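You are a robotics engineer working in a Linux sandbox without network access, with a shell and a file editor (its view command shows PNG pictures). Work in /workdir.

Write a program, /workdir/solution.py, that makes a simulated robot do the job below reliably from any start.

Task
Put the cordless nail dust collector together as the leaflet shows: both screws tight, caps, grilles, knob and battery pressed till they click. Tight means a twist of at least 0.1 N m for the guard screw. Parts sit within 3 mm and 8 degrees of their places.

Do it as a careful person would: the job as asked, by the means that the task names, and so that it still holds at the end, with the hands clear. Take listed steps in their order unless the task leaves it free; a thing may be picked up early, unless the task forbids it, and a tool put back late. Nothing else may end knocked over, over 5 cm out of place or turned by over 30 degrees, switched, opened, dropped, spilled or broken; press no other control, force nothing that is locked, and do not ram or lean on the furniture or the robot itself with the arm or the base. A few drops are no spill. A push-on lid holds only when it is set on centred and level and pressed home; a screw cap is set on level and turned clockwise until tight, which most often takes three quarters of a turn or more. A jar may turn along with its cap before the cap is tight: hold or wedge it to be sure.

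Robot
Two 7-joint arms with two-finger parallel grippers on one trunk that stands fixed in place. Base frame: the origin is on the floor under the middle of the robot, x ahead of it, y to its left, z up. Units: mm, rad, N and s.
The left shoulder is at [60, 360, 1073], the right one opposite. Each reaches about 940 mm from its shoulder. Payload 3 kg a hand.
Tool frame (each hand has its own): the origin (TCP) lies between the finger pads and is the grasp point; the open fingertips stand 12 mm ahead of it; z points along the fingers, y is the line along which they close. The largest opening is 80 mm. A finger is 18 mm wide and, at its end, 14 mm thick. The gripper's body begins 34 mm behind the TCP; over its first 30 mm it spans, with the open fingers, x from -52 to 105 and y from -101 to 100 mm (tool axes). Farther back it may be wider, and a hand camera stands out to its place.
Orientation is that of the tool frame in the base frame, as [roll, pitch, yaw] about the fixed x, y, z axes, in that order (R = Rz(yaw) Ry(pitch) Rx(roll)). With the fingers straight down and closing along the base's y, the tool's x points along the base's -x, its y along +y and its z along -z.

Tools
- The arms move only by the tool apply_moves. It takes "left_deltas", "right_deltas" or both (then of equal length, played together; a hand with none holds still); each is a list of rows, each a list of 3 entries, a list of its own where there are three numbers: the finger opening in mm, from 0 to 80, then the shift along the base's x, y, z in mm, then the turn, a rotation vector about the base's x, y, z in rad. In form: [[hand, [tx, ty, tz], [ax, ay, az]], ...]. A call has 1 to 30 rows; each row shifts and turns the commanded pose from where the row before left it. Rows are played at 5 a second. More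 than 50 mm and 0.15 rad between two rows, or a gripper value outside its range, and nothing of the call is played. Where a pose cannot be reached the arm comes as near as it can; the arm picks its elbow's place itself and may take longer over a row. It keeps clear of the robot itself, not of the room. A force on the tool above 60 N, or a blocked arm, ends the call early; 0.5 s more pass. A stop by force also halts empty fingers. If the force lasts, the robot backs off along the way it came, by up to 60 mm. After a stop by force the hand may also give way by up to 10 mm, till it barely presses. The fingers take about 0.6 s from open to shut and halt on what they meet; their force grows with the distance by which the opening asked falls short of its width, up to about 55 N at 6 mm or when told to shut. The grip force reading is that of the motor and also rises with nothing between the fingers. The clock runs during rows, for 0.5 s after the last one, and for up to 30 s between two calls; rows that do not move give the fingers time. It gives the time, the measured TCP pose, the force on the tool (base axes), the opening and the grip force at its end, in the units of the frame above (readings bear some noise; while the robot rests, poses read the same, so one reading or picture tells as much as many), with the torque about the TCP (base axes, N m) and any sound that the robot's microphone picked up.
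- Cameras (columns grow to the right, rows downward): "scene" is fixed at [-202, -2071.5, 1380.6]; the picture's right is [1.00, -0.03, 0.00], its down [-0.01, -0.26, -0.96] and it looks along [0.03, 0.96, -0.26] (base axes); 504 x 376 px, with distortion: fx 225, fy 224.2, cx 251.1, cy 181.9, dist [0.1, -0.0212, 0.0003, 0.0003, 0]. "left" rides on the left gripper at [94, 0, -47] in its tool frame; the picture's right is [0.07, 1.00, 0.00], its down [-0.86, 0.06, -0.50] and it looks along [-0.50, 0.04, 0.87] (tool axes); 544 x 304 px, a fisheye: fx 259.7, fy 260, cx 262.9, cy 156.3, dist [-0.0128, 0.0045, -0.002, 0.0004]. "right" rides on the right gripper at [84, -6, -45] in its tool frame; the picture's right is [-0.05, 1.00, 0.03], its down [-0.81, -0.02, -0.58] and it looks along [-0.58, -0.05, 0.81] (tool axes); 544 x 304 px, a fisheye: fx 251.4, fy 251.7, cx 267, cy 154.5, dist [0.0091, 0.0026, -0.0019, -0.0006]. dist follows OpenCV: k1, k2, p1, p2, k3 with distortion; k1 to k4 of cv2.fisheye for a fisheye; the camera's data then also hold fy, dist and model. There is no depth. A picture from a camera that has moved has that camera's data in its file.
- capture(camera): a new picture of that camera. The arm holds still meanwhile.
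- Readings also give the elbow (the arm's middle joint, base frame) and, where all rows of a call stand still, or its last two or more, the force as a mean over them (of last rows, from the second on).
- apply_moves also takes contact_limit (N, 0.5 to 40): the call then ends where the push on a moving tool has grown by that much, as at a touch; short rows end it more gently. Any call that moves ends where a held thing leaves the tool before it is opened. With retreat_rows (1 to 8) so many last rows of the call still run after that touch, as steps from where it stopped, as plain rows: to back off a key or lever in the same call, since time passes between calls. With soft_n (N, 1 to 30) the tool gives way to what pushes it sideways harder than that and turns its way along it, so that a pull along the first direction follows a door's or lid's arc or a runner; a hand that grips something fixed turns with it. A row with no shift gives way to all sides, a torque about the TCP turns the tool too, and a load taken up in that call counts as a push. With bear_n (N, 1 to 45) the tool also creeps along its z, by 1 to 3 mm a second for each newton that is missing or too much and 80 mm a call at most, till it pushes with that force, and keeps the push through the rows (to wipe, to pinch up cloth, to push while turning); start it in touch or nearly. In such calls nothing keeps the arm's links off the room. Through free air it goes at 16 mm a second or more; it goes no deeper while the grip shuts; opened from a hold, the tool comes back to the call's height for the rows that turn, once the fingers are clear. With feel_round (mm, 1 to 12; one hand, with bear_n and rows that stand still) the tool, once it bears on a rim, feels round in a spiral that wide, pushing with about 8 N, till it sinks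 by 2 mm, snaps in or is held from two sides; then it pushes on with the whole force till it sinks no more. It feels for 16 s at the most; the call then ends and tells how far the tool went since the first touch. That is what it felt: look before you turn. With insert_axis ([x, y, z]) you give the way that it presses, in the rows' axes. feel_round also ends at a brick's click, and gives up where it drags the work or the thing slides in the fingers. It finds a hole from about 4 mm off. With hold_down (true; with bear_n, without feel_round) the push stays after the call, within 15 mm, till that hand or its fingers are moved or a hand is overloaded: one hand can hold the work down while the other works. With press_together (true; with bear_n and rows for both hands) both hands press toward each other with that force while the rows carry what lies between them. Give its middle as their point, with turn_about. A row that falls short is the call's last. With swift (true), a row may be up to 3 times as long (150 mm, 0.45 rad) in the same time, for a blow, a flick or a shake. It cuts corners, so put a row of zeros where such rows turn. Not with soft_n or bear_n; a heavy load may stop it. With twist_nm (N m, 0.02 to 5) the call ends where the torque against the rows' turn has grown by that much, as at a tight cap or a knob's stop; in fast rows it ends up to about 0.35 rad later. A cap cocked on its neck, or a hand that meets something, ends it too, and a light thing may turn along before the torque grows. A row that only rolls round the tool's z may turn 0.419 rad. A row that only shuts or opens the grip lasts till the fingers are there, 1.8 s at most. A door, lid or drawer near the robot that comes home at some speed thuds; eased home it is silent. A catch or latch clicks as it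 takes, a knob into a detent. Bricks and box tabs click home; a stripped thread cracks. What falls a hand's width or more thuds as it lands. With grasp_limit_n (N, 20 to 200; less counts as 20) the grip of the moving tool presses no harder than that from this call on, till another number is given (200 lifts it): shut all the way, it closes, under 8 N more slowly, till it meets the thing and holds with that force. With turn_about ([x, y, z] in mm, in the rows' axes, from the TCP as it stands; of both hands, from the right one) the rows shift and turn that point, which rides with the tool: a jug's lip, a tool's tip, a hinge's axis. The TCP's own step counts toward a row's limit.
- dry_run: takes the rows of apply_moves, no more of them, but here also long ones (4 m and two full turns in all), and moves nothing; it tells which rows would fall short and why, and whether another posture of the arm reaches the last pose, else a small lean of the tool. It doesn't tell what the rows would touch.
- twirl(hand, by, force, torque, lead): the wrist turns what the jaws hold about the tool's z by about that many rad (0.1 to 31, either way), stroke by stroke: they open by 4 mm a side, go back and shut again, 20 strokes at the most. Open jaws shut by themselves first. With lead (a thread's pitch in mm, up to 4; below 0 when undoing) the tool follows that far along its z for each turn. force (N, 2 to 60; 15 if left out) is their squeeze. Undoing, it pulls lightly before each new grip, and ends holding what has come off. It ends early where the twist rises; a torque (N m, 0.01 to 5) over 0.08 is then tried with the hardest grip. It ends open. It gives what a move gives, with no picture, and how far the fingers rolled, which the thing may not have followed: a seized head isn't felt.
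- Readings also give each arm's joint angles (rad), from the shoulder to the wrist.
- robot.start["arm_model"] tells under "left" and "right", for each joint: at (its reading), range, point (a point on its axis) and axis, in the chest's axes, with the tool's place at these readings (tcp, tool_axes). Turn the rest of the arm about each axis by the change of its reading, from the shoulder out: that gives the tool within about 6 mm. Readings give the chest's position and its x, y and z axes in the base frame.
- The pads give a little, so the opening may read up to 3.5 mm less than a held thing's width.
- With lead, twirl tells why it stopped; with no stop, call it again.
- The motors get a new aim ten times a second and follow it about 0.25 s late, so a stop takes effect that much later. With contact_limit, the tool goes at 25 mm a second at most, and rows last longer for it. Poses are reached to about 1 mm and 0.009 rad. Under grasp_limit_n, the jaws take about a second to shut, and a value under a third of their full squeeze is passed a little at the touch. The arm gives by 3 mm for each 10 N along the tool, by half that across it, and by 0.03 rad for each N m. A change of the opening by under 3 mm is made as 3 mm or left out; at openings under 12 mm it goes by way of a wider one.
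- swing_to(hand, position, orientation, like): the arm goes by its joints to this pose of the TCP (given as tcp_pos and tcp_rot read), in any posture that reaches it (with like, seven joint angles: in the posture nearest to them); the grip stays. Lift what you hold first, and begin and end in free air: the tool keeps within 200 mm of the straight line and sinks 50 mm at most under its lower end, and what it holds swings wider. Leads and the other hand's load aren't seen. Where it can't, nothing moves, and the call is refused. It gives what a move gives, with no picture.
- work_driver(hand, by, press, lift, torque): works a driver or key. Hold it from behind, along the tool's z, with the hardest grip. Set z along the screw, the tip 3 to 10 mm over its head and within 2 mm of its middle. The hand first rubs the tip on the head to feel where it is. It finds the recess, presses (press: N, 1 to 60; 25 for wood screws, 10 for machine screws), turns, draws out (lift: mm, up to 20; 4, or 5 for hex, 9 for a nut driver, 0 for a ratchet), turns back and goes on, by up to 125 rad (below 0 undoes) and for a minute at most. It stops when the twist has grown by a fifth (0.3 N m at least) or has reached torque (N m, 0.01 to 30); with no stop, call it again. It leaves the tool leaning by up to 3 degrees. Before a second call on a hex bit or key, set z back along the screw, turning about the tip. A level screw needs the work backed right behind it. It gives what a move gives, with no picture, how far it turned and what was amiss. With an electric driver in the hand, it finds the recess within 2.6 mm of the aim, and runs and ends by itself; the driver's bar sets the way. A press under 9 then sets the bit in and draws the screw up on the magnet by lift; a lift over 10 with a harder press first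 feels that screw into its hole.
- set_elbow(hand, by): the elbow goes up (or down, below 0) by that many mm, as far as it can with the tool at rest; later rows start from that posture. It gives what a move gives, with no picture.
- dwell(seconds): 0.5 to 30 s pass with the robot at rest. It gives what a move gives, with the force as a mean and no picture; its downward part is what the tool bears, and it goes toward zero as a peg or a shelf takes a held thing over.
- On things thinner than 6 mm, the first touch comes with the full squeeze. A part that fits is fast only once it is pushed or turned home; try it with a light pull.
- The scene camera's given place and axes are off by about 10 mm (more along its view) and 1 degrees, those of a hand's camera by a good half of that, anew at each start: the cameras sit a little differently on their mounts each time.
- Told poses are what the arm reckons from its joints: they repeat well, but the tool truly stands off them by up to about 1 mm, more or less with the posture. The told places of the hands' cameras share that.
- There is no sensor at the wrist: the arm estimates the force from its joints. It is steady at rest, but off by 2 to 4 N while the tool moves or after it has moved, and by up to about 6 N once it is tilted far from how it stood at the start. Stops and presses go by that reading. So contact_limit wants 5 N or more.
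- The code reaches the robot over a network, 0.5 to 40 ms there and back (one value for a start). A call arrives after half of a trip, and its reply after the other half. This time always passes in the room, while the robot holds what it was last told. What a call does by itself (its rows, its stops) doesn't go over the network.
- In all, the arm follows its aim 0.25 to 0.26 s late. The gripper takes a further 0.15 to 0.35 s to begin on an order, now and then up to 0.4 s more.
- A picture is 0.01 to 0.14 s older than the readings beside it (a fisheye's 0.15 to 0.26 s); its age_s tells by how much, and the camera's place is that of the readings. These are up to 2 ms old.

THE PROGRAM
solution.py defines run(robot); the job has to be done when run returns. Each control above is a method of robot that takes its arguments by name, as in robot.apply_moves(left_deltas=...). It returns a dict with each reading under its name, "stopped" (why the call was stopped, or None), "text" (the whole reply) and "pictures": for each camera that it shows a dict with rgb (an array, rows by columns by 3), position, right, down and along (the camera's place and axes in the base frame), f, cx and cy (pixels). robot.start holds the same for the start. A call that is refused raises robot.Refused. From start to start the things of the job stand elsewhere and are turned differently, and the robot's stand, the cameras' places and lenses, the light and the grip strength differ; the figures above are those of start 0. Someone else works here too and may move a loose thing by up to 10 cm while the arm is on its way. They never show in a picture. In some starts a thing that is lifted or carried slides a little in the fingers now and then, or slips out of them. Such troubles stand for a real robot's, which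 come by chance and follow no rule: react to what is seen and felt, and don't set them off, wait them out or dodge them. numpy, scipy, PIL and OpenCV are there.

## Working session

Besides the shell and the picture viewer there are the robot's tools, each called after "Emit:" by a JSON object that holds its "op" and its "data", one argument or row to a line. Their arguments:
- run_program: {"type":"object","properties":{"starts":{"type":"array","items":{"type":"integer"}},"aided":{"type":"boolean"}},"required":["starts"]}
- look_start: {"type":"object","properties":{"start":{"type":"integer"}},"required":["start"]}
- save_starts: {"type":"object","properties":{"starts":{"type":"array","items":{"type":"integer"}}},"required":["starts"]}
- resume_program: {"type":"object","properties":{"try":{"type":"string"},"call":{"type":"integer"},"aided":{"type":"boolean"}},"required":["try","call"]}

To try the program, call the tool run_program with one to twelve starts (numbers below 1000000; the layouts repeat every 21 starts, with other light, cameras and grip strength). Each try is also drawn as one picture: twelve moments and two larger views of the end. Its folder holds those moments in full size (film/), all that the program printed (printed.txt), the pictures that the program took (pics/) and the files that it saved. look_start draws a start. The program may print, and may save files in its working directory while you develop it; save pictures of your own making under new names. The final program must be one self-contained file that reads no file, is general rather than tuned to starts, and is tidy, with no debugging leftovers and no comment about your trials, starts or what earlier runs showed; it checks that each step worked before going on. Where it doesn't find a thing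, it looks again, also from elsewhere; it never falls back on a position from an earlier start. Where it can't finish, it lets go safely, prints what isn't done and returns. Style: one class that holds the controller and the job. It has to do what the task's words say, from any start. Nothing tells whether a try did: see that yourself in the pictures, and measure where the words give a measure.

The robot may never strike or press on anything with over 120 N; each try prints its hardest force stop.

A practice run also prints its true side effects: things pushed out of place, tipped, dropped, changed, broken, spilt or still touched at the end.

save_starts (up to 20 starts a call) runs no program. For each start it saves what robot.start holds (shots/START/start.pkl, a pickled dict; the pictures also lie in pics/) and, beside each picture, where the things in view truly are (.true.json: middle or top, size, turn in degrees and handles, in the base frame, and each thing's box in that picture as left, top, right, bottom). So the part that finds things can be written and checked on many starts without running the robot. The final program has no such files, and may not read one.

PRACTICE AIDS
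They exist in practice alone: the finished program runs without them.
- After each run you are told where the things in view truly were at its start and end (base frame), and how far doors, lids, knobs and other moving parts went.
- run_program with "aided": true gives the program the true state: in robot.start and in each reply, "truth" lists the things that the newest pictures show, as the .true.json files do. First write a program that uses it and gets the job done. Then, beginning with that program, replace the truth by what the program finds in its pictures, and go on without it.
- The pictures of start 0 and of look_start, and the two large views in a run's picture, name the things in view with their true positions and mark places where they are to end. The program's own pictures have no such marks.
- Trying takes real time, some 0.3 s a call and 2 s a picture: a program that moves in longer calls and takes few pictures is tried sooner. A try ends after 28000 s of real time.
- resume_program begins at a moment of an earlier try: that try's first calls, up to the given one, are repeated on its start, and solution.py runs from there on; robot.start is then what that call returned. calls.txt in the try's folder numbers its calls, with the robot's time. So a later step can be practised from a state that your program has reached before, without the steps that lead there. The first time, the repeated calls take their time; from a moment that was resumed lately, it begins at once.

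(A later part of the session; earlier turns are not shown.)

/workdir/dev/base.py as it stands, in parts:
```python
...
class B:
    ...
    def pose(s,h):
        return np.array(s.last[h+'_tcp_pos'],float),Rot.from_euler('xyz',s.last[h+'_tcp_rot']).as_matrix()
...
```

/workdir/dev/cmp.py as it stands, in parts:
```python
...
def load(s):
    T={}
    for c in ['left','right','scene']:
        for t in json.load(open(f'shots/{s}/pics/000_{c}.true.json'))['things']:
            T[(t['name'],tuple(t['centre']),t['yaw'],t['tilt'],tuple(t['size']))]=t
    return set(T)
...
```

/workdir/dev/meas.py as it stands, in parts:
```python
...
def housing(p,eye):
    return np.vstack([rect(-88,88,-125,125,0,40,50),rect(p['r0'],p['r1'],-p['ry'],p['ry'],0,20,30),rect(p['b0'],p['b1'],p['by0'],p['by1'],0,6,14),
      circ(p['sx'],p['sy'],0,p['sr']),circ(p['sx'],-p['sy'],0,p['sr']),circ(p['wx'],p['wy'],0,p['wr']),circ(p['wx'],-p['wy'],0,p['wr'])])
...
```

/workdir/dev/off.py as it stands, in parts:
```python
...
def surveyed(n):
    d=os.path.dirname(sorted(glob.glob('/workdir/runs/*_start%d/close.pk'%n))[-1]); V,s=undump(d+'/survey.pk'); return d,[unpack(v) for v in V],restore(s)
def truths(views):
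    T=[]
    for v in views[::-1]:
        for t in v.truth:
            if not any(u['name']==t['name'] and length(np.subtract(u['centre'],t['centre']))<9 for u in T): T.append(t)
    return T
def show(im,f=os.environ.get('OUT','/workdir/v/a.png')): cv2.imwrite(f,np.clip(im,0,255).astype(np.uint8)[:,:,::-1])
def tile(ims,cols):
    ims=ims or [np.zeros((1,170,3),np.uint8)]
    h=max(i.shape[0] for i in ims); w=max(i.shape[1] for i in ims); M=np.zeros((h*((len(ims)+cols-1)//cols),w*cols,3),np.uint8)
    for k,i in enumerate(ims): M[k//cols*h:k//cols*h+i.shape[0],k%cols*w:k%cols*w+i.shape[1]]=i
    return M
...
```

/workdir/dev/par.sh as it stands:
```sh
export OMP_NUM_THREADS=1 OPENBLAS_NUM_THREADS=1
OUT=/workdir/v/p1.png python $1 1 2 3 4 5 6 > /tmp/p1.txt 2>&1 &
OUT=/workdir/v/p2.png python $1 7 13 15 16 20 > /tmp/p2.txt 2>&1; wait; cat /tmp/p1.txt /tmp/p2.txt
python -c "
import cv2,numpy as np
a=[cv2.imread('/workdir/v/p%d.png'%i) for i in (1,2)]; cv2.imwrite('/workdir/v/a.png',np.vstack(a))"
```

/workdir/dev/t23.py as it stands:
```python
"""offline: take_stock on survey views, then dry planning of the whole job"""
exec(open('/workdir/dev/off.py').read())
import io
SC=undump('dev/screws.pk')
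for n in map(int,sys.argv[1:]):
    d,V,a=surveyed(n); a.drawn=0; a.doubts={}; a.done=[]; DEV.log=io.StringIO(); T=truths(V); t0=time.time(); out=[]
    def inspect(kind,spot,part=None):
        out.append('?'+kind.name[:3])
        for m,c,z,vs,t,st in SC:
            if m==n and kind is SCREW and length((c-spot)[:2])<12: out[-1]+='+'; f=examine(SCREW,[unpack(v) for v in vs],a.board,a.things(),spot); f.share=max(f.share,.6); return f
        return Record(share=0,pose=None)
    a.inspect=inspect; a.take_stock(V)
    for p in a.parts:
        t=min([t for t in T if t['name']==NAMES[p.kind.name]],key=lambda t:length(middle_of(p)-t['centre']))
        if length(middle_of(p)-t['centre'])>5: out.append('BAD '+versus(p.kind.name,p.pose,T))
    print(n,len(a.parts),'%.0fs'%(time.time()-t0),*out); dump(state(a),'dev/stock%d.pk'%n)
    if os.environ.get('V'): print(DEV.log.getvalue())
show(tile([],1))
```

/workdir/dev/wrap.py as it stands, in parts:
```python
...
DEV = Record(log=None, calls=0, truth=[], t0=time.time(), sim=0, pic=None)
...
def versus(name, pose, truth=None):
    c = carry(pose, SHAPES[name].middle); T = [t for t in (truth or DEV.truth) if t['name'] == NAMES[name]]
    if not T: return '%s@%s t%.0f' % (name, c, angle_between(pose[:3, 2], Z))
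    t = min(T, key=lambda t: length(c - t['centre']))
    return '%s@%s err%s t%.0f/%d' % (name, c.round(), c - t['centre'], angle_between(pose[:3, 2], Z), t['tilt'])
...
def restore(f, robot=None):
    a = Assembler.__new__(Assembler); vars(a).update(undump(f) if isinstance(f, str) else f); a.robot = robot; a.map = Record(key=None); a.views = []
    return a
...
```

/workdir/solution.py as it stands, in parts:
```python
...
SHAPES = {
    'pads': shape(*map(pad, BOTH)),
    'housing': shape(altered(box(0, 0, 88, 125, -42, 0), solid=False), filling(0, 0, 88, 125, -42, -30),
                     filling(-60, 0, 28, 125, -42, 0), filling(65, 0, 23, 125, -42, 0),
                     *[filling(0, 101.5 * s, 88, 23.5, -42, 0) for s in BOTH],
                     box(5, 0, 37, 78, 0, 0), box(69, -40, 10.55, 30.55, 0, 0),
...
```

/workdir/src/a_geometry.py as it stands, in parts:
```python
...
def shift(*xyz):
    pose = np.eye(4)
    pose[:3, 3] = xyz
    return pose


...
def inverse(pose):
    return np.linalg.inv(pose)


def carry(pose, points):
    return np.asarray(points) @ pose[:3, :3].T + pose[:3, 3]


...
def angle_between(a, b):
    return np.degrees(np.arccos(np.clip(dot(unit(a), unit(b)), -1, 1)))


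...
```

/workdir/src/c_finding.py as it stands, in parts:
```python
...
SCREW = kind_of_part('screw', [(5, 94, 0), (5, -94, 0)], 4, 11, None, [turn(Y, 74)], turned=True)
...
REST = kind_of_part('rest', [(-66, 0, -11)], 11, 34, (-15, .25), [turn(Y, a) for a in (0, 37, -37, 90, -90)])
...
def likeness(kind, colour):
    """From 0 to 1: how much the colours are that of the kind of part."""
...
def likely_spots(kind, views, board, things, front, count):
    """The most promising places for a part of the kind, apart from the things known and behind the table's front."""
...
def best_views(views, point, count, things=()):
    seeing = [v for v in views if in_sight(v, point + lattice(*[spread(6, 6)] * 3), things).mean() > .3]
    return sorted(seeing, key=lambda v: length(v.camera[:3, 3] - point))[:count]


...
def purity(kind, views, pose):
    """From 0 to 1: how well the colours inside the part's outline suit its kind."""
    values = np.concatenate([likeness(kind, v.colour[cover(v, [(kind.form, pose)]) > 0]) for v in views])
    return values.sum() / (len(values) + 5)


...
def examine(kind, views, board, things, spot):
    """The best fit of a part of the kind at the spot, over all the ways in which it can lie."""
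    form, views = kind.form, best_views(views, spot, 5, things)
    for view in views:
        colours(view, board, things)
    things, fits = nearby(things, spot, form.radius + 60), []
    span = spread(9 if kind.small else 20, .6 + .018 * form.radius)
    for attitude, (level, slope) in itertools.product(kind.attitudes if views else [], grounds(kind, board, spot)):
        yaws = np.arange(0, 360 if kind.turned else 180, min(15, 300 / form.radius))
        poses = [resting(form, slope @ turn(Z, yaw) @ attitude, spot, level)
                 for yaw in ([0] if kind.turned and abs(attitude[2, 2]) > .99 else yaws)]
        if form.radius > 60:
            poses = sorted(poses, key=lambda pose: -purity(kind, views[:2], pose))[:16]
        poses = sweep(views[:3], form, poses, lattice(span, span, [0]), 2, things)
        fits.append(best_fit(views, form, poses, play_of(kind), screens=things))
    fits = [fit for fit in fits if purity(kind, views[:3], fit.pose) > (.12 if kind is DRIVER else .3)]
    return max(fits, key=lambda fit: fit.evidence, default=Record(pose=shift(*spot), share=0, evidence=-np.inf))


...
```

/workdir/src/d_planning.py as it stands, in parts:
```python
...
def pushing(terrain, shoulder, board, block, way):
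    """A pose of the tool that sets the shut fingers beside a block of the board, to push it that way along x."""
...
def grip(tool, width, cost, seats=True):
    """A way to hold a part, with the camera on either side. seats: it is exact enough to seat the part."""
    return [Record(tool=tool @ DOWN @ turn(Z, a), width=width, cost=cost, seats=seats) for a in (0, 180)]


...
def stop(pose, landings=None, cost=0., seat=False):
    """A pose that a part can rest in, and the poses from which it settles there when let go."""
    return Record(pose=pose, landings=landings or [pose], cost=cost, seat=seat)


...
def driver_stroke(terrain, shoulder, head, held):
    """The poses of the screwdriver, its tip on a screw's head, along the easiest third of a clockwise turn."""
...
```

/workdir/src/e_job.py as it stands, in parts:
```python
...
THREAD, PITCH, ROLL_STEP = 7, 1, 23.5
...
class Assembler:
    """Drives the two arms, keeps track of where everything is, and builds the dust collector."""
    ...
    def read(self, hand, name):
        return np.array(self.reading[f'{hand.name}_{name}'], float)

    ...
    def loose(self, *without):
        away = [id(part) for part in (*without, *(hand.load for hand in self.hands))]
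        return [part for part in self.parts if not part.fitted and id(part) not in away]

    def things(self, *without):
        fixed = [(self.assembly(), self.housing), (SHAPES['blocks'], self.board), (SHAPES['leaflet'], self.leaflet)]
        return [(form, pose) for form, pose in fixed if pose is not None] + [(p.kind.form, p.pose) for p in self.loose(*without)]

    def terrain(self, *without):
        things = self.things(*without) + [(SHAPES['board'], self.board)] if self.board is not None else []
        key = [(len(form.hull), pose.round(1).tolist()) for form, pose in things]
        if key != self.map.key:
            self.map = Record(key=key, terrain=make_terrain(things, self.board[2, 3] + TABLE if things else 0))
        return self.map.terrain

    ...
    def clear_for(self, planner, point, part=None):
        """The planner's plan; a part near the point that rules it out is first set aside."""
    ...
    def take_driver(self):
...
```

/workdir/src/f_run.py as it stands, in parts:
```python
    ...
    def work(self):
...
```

```bash
cd /workdir && cat > /tmp/t.py <<'E'
exec(open('/workdir/dev/off.py').read())
ims=[]
for n in (3,5,13):
    d,V,a=surveyed(n); t=[t for t in truths(V) if 'rest' in t['name']][0]; th=a.things()
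    sp=likely_spots(REST,V,a.board,th,-215,2); print(n,[ (s-t['centre']).round() for s in sp]); 
    for s in (sp[0],np.array(t['centre'])):
        f=examine(REST,V,a.board,th,s); vs=best_views(V,s,5,th); print(f.share,versus('rest',f.pose,[t]),[round(purity(REST,[v],f.pose),2) for v in vs])
    for v in vs[:2]: ims+=[cv2.resize(v.image,None,fx=.6,fy=.6),cv2.resize(255*likeness(REST,v.colour)[...,None].repeat(3,2).astype(np.float32),None,fx=.6,fy=.6)]
show(tile(ims,4))
E
python3 /tmp/t.py | sed 's/np.float[0-9]*//g'
```

```text
3 [array([ -5.,  11., -15.]), array([ 46., -61., -15.])]
0 rest@[618. 193. 758.] err[-4.53 11.27  1.87] t0/0 []
0.9097060399142749 rest@[623. 181. 755.] err[ 0.06 -0.59 -1.33] t1/0 [(0.98), (0.98), (0.98), (0.98), (0.93)]
5 [array([ -1.,   8., -15.]), array([ 52., -58., -15.])]
0 rest@[608. 213. 761.] err[-0.97  8.45  1.99] t0/0 []
0.9284150988928179 rest@[610. 204. 757.] err[ 0.79 -1.   -1.77] t1/0 [(0.98), (0.98), (0.98), (0.96)]
13 [array([ -9.,   5., -14.]), array([ 70., -30., -14.])]
0 rest@[640. 184. 755.] err[-9.21  5.49  2.43] t0/0 []
0.9203563872570534 rest@[648. 179. 752.] err[-0.59 -0.32 -0.78] t3/0 [(0.98), (0.79), (0.85), (0.8), (0.92)]
```

View /workdir/v/a.png

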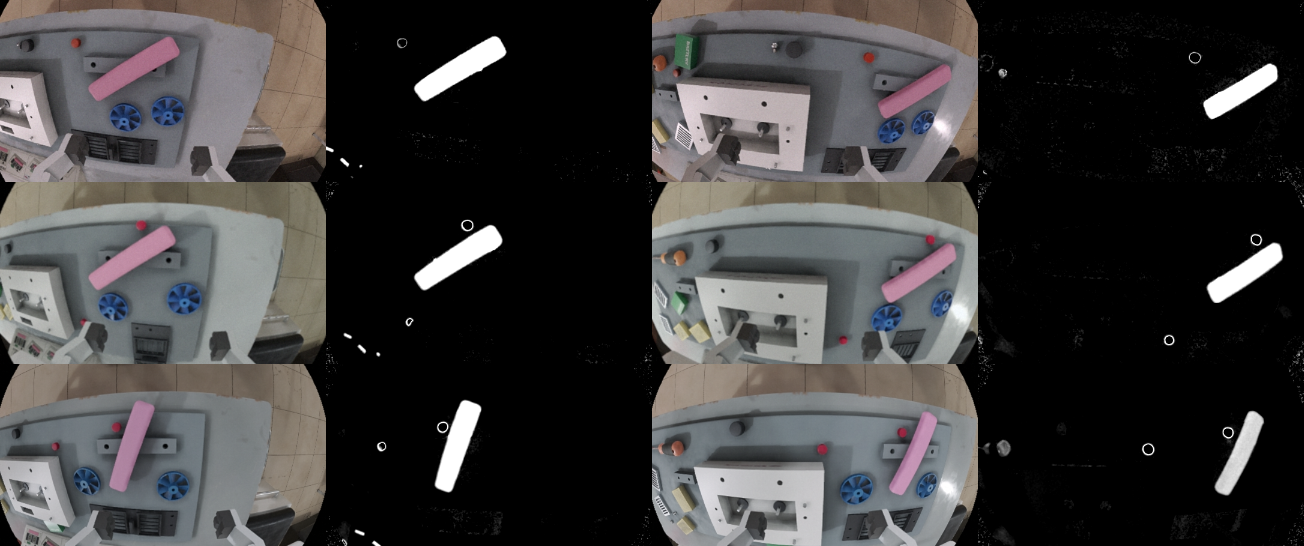

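```bash
cd /workdir && python3 - <<'E'
p='src/c_finding.py'; s=open(p).read()
s=s.replace("best_views(views, spot, 5, things)","best_views(views, spot + 12 * Z * (not kind.small), 5, things)"); open(p,'w').write(s)
E
bash dev/par.sh dev/t23.py | cut -d' ' -f1,2,4- | tr '\n' ';'; echo
cat > dev/t24.py <<'E'
"""dry planning of the whole job"""
exec(open('/workdir/dev/off.py').read())
import io
class Dry(Assembler):
    def locate(s,p): pass
    def pick(s,part,hand,grip,pose): hand.load=part; part.held=inverse(grip.tool); s.l=angle_between((pose@grip.tool)[:3,2],-Z)
    def make_hop(s,part,hop):
        Assembler.make_hop(s,part,hop); l2=angle_between((hop.end@hop.grip.tool)[:3,2],-Z)
        if not hop.stop.seat or hop.cost>5.5: out.append('%s%s%.0f(%.0f,%.0f)%s'%(part.kind.name[:3],'LR'[hop.arm],hop.cost,s.l,l2,'' if hop.stop.seat else '>'))
    def insert(s,hand,seat): hand.load=None
    def set_down(s,hand,landing,pose): hand.load.pose=pose; hand.load=None
    def press_home(s,p): pass
    def run_down(s,p): p.seat=shift(*p.seat[:2,3],-THREAD)
    def look_again(s): pass
    def park(s,h): pass
    def tighten(s):
        h=s.take_driver(); out.append('drv%s%.0f/%s'%(h.name[0],s.l,'/'.join('%.0f'%driver_stroke(s.terrain(),h.shoulder,s.housing@t@shift(0,0,8),h.load.held).cost for t in SCREW.seats))); h.load=None
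    def persist(s,step,*a):
        try: step(*a)
        except Setback as e: out.append('FAIL:%s:%s'%(a[0].name if a else step.__name__,str(e)[:7]))
    def slide_board(s,distance):
        for hand,block in zip(s.hands,SHAPES['blocks'].solids[::-1]): s.clear_for(lambda o:pushing(s.terrain(o),hand.shoulder,s.board,block,np.sign(distance)),carry(s.board,block.hull.mean(0)))
        S=shift(*s.board[:3,0]*distance); s.board,s.housing,s.drawn=S@s.board,S@s.housing,s.drawn-distance; out.append('[%d]'%distance)
        for p in s.loose(): p.pose=S@p.pose
checkpoint=lambda *a:0
for n in map(int,sys.argv[1:]):
    a=restore('dev/stock%d.pk'%n); a.__class__=Dry; DEV.log=io.StringIO(); out=[]; t0=time.time(); a.work(); print(n,'%.0fs'%(time.time()-t0),*out,flush=True)
    if os.environ.get('V'): print(DEV.log.getvalue())
show(tile([],1))
E
bash dev/par.sh dev/t24.py 2>&1 | tail -30
```

```text
1 15 ?scr+ ?scr ?scr+;2 15 ?scr+ ?scr+;3 15 ?scr+ ?scr+;4 15 ?scr+ ?scr+;5 15 ?scr+ ?scr+;6 15 ?scr+ ?scr+;7 15 ?scr+ ?scr+;13 15 ?scr+ ?scr+;15 15 ?scr+ ?scr+;16 15 ?scr ?scr+ ?scr ?scr+;20 15 ?scr+ ?scr ?scr+;
Traceback (most recent call last):
  File "/workdir/dev/t24.py", line 27, in <module>
    a=restore('dev/stock%d.pk'%n); a.__class__=Dry; DEV.log=io.StringIO(); out=[]; t0=time.time(); a.work(); print(n,'%.0fs'%(time.time()-t0),*out,flush=True)
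  File "<string>", line 1734, in restore
  File "<string>", line 1693, in undump
AttributeError: Can't get attribute 'inspect' on <module '__main__' from '/workdir/dev/t24.py'>
Traceback (most recent call last):
  File "/workdir/dev/t24.py", line 27, in <module>
    a=restore('dev/stock%d.pk'%n); a.__class__=Dry; DEV.log=io.StringIO(); out=[]; t0=time.time(); a.work(); print(n,'%.0fs'%(time.time()-t0),*out,flush=True)
  File "<string>", line 1734, in restore
  File "<string>", line 1693, in undump
AttributeError: Can't get attribute 'inspect' on <module '__main__' from '/workdir/dev/t24.py'>
```

```bash
cd /workdir && sed -i 's/^checkpoint=lambda \*a:0/checkpoint=inspect=lambda *a:0/' dev/t24.py && bash dev/par.sh dev/t24.py 2>&1 | tail -30
```

```text
1 21s scrL10(15,15)> [-90] scrR12(0,0)> drvr38/2/2 filR5(10,10)> batR10(0,0)> batR6(45,45)> [90]
2 24s capL7(32,32)> [-70] scrR8(0,0)> scrR12(0,0)> drvr38/2/2 filR5(10,10)> [70]
3 20s [-90] scrR11(0,0)> scrR12(0,0)> drvr34/2/2 batR11(0,0)> batR6(58,32) [90]
4 15s [-90] scrR11(0,0)> drvr38/2/2 batR8(32,51)> [90]
5 17s [-90] scrR6(0,74) scrR15(0,0)> drvr39/2/2 batR7(45,45)> [90]
6 17s [-90] scrR10(0,0)> drvr38/2/2 filR4(0,0)> batR6(45,45)> [90]
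7 19s resR6(23,12)> [-70] scrR12(0,0)> drvr32/2/2 filR4(0,0)> batR10(0,0)> batR6(45,45)> [70]
13 37s [-90] resL4(0,0)> scrR6(0,74) scrR11(0,0)> drvr40/2/2 batR12(0,0)> batR6(32,58)> [90]
15 66s FAIL:draw_board:no hand guaL6(10,10)> FAIL:cap:no hand scrR10(0,0)> scrR12(0,0)> drvr37/2/2 batR6(0,0)> knoR7(0,0)> FAIL:grille:no hand
16 40s capR14(44,26)> [-90] capR9(46,34)> scrR8(0,0)> filR4(0,0)> FAIL:screw:no hand drvr32/2/2 batR7(20,63)> [90]
20 37s capL7(44,44)> capR15(44,26)> scrL11(0,0)> [-90] capR8(22,58)> scrR12(0,0)> drvr40/2/2 batR8(45,45)> [90]
```

```bash
cd /workdir && wc -l src/* dev/*.py && ls runs | tail -5
```

```text
   212 src/a_geometry.py
   252 src/b_vision.py
   195 src/c_finding.py
   334 src/d_planning.py
   625 src/e_job.py
    58 src/f_run.py
    81 dev/base.py
     9 dev/build.py
    18 dev/cmp.py
   115 dev/collect1.py
    33 dev/geo.py
    11 dev/lst.py
    17 dev/lst2.py
    11 dev/lst3.py
    13 dev/m_collect.py
    99 dev/meas.py
    10 dev/mont.py
    28 dev/off.py
    33 dev/off_old.py
    16 dev/pk.py
     5 dev/t1.py
    13 dev/t10.py
    16 dev/t11.py
    15 dev/t12.py
    15 dev/t13.py
     8 dev/t14.py
    26 dev/t15.py
    15 dev/t16.py
    11 dev/t17.py
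    14 dev/t18.py
    37 dev/t19.py
    30 dev/t2.py
     9 dev/t20.py
    15 dev/t21.py
    16 dev/t22.py
    18 dev/t23.py
    29 dev/t24.py
    17 dev/t3.py
    13 dev/t4.py
    13 dev/t5.py
    22 dev/t6.py
     5 dev/t7.py
    15 dev/t8.py
    30 dev/t9.py
    69 dev/wrap.py
  2646 total
029_start20
029_start3
029_start5
029_start6
029_start7
```

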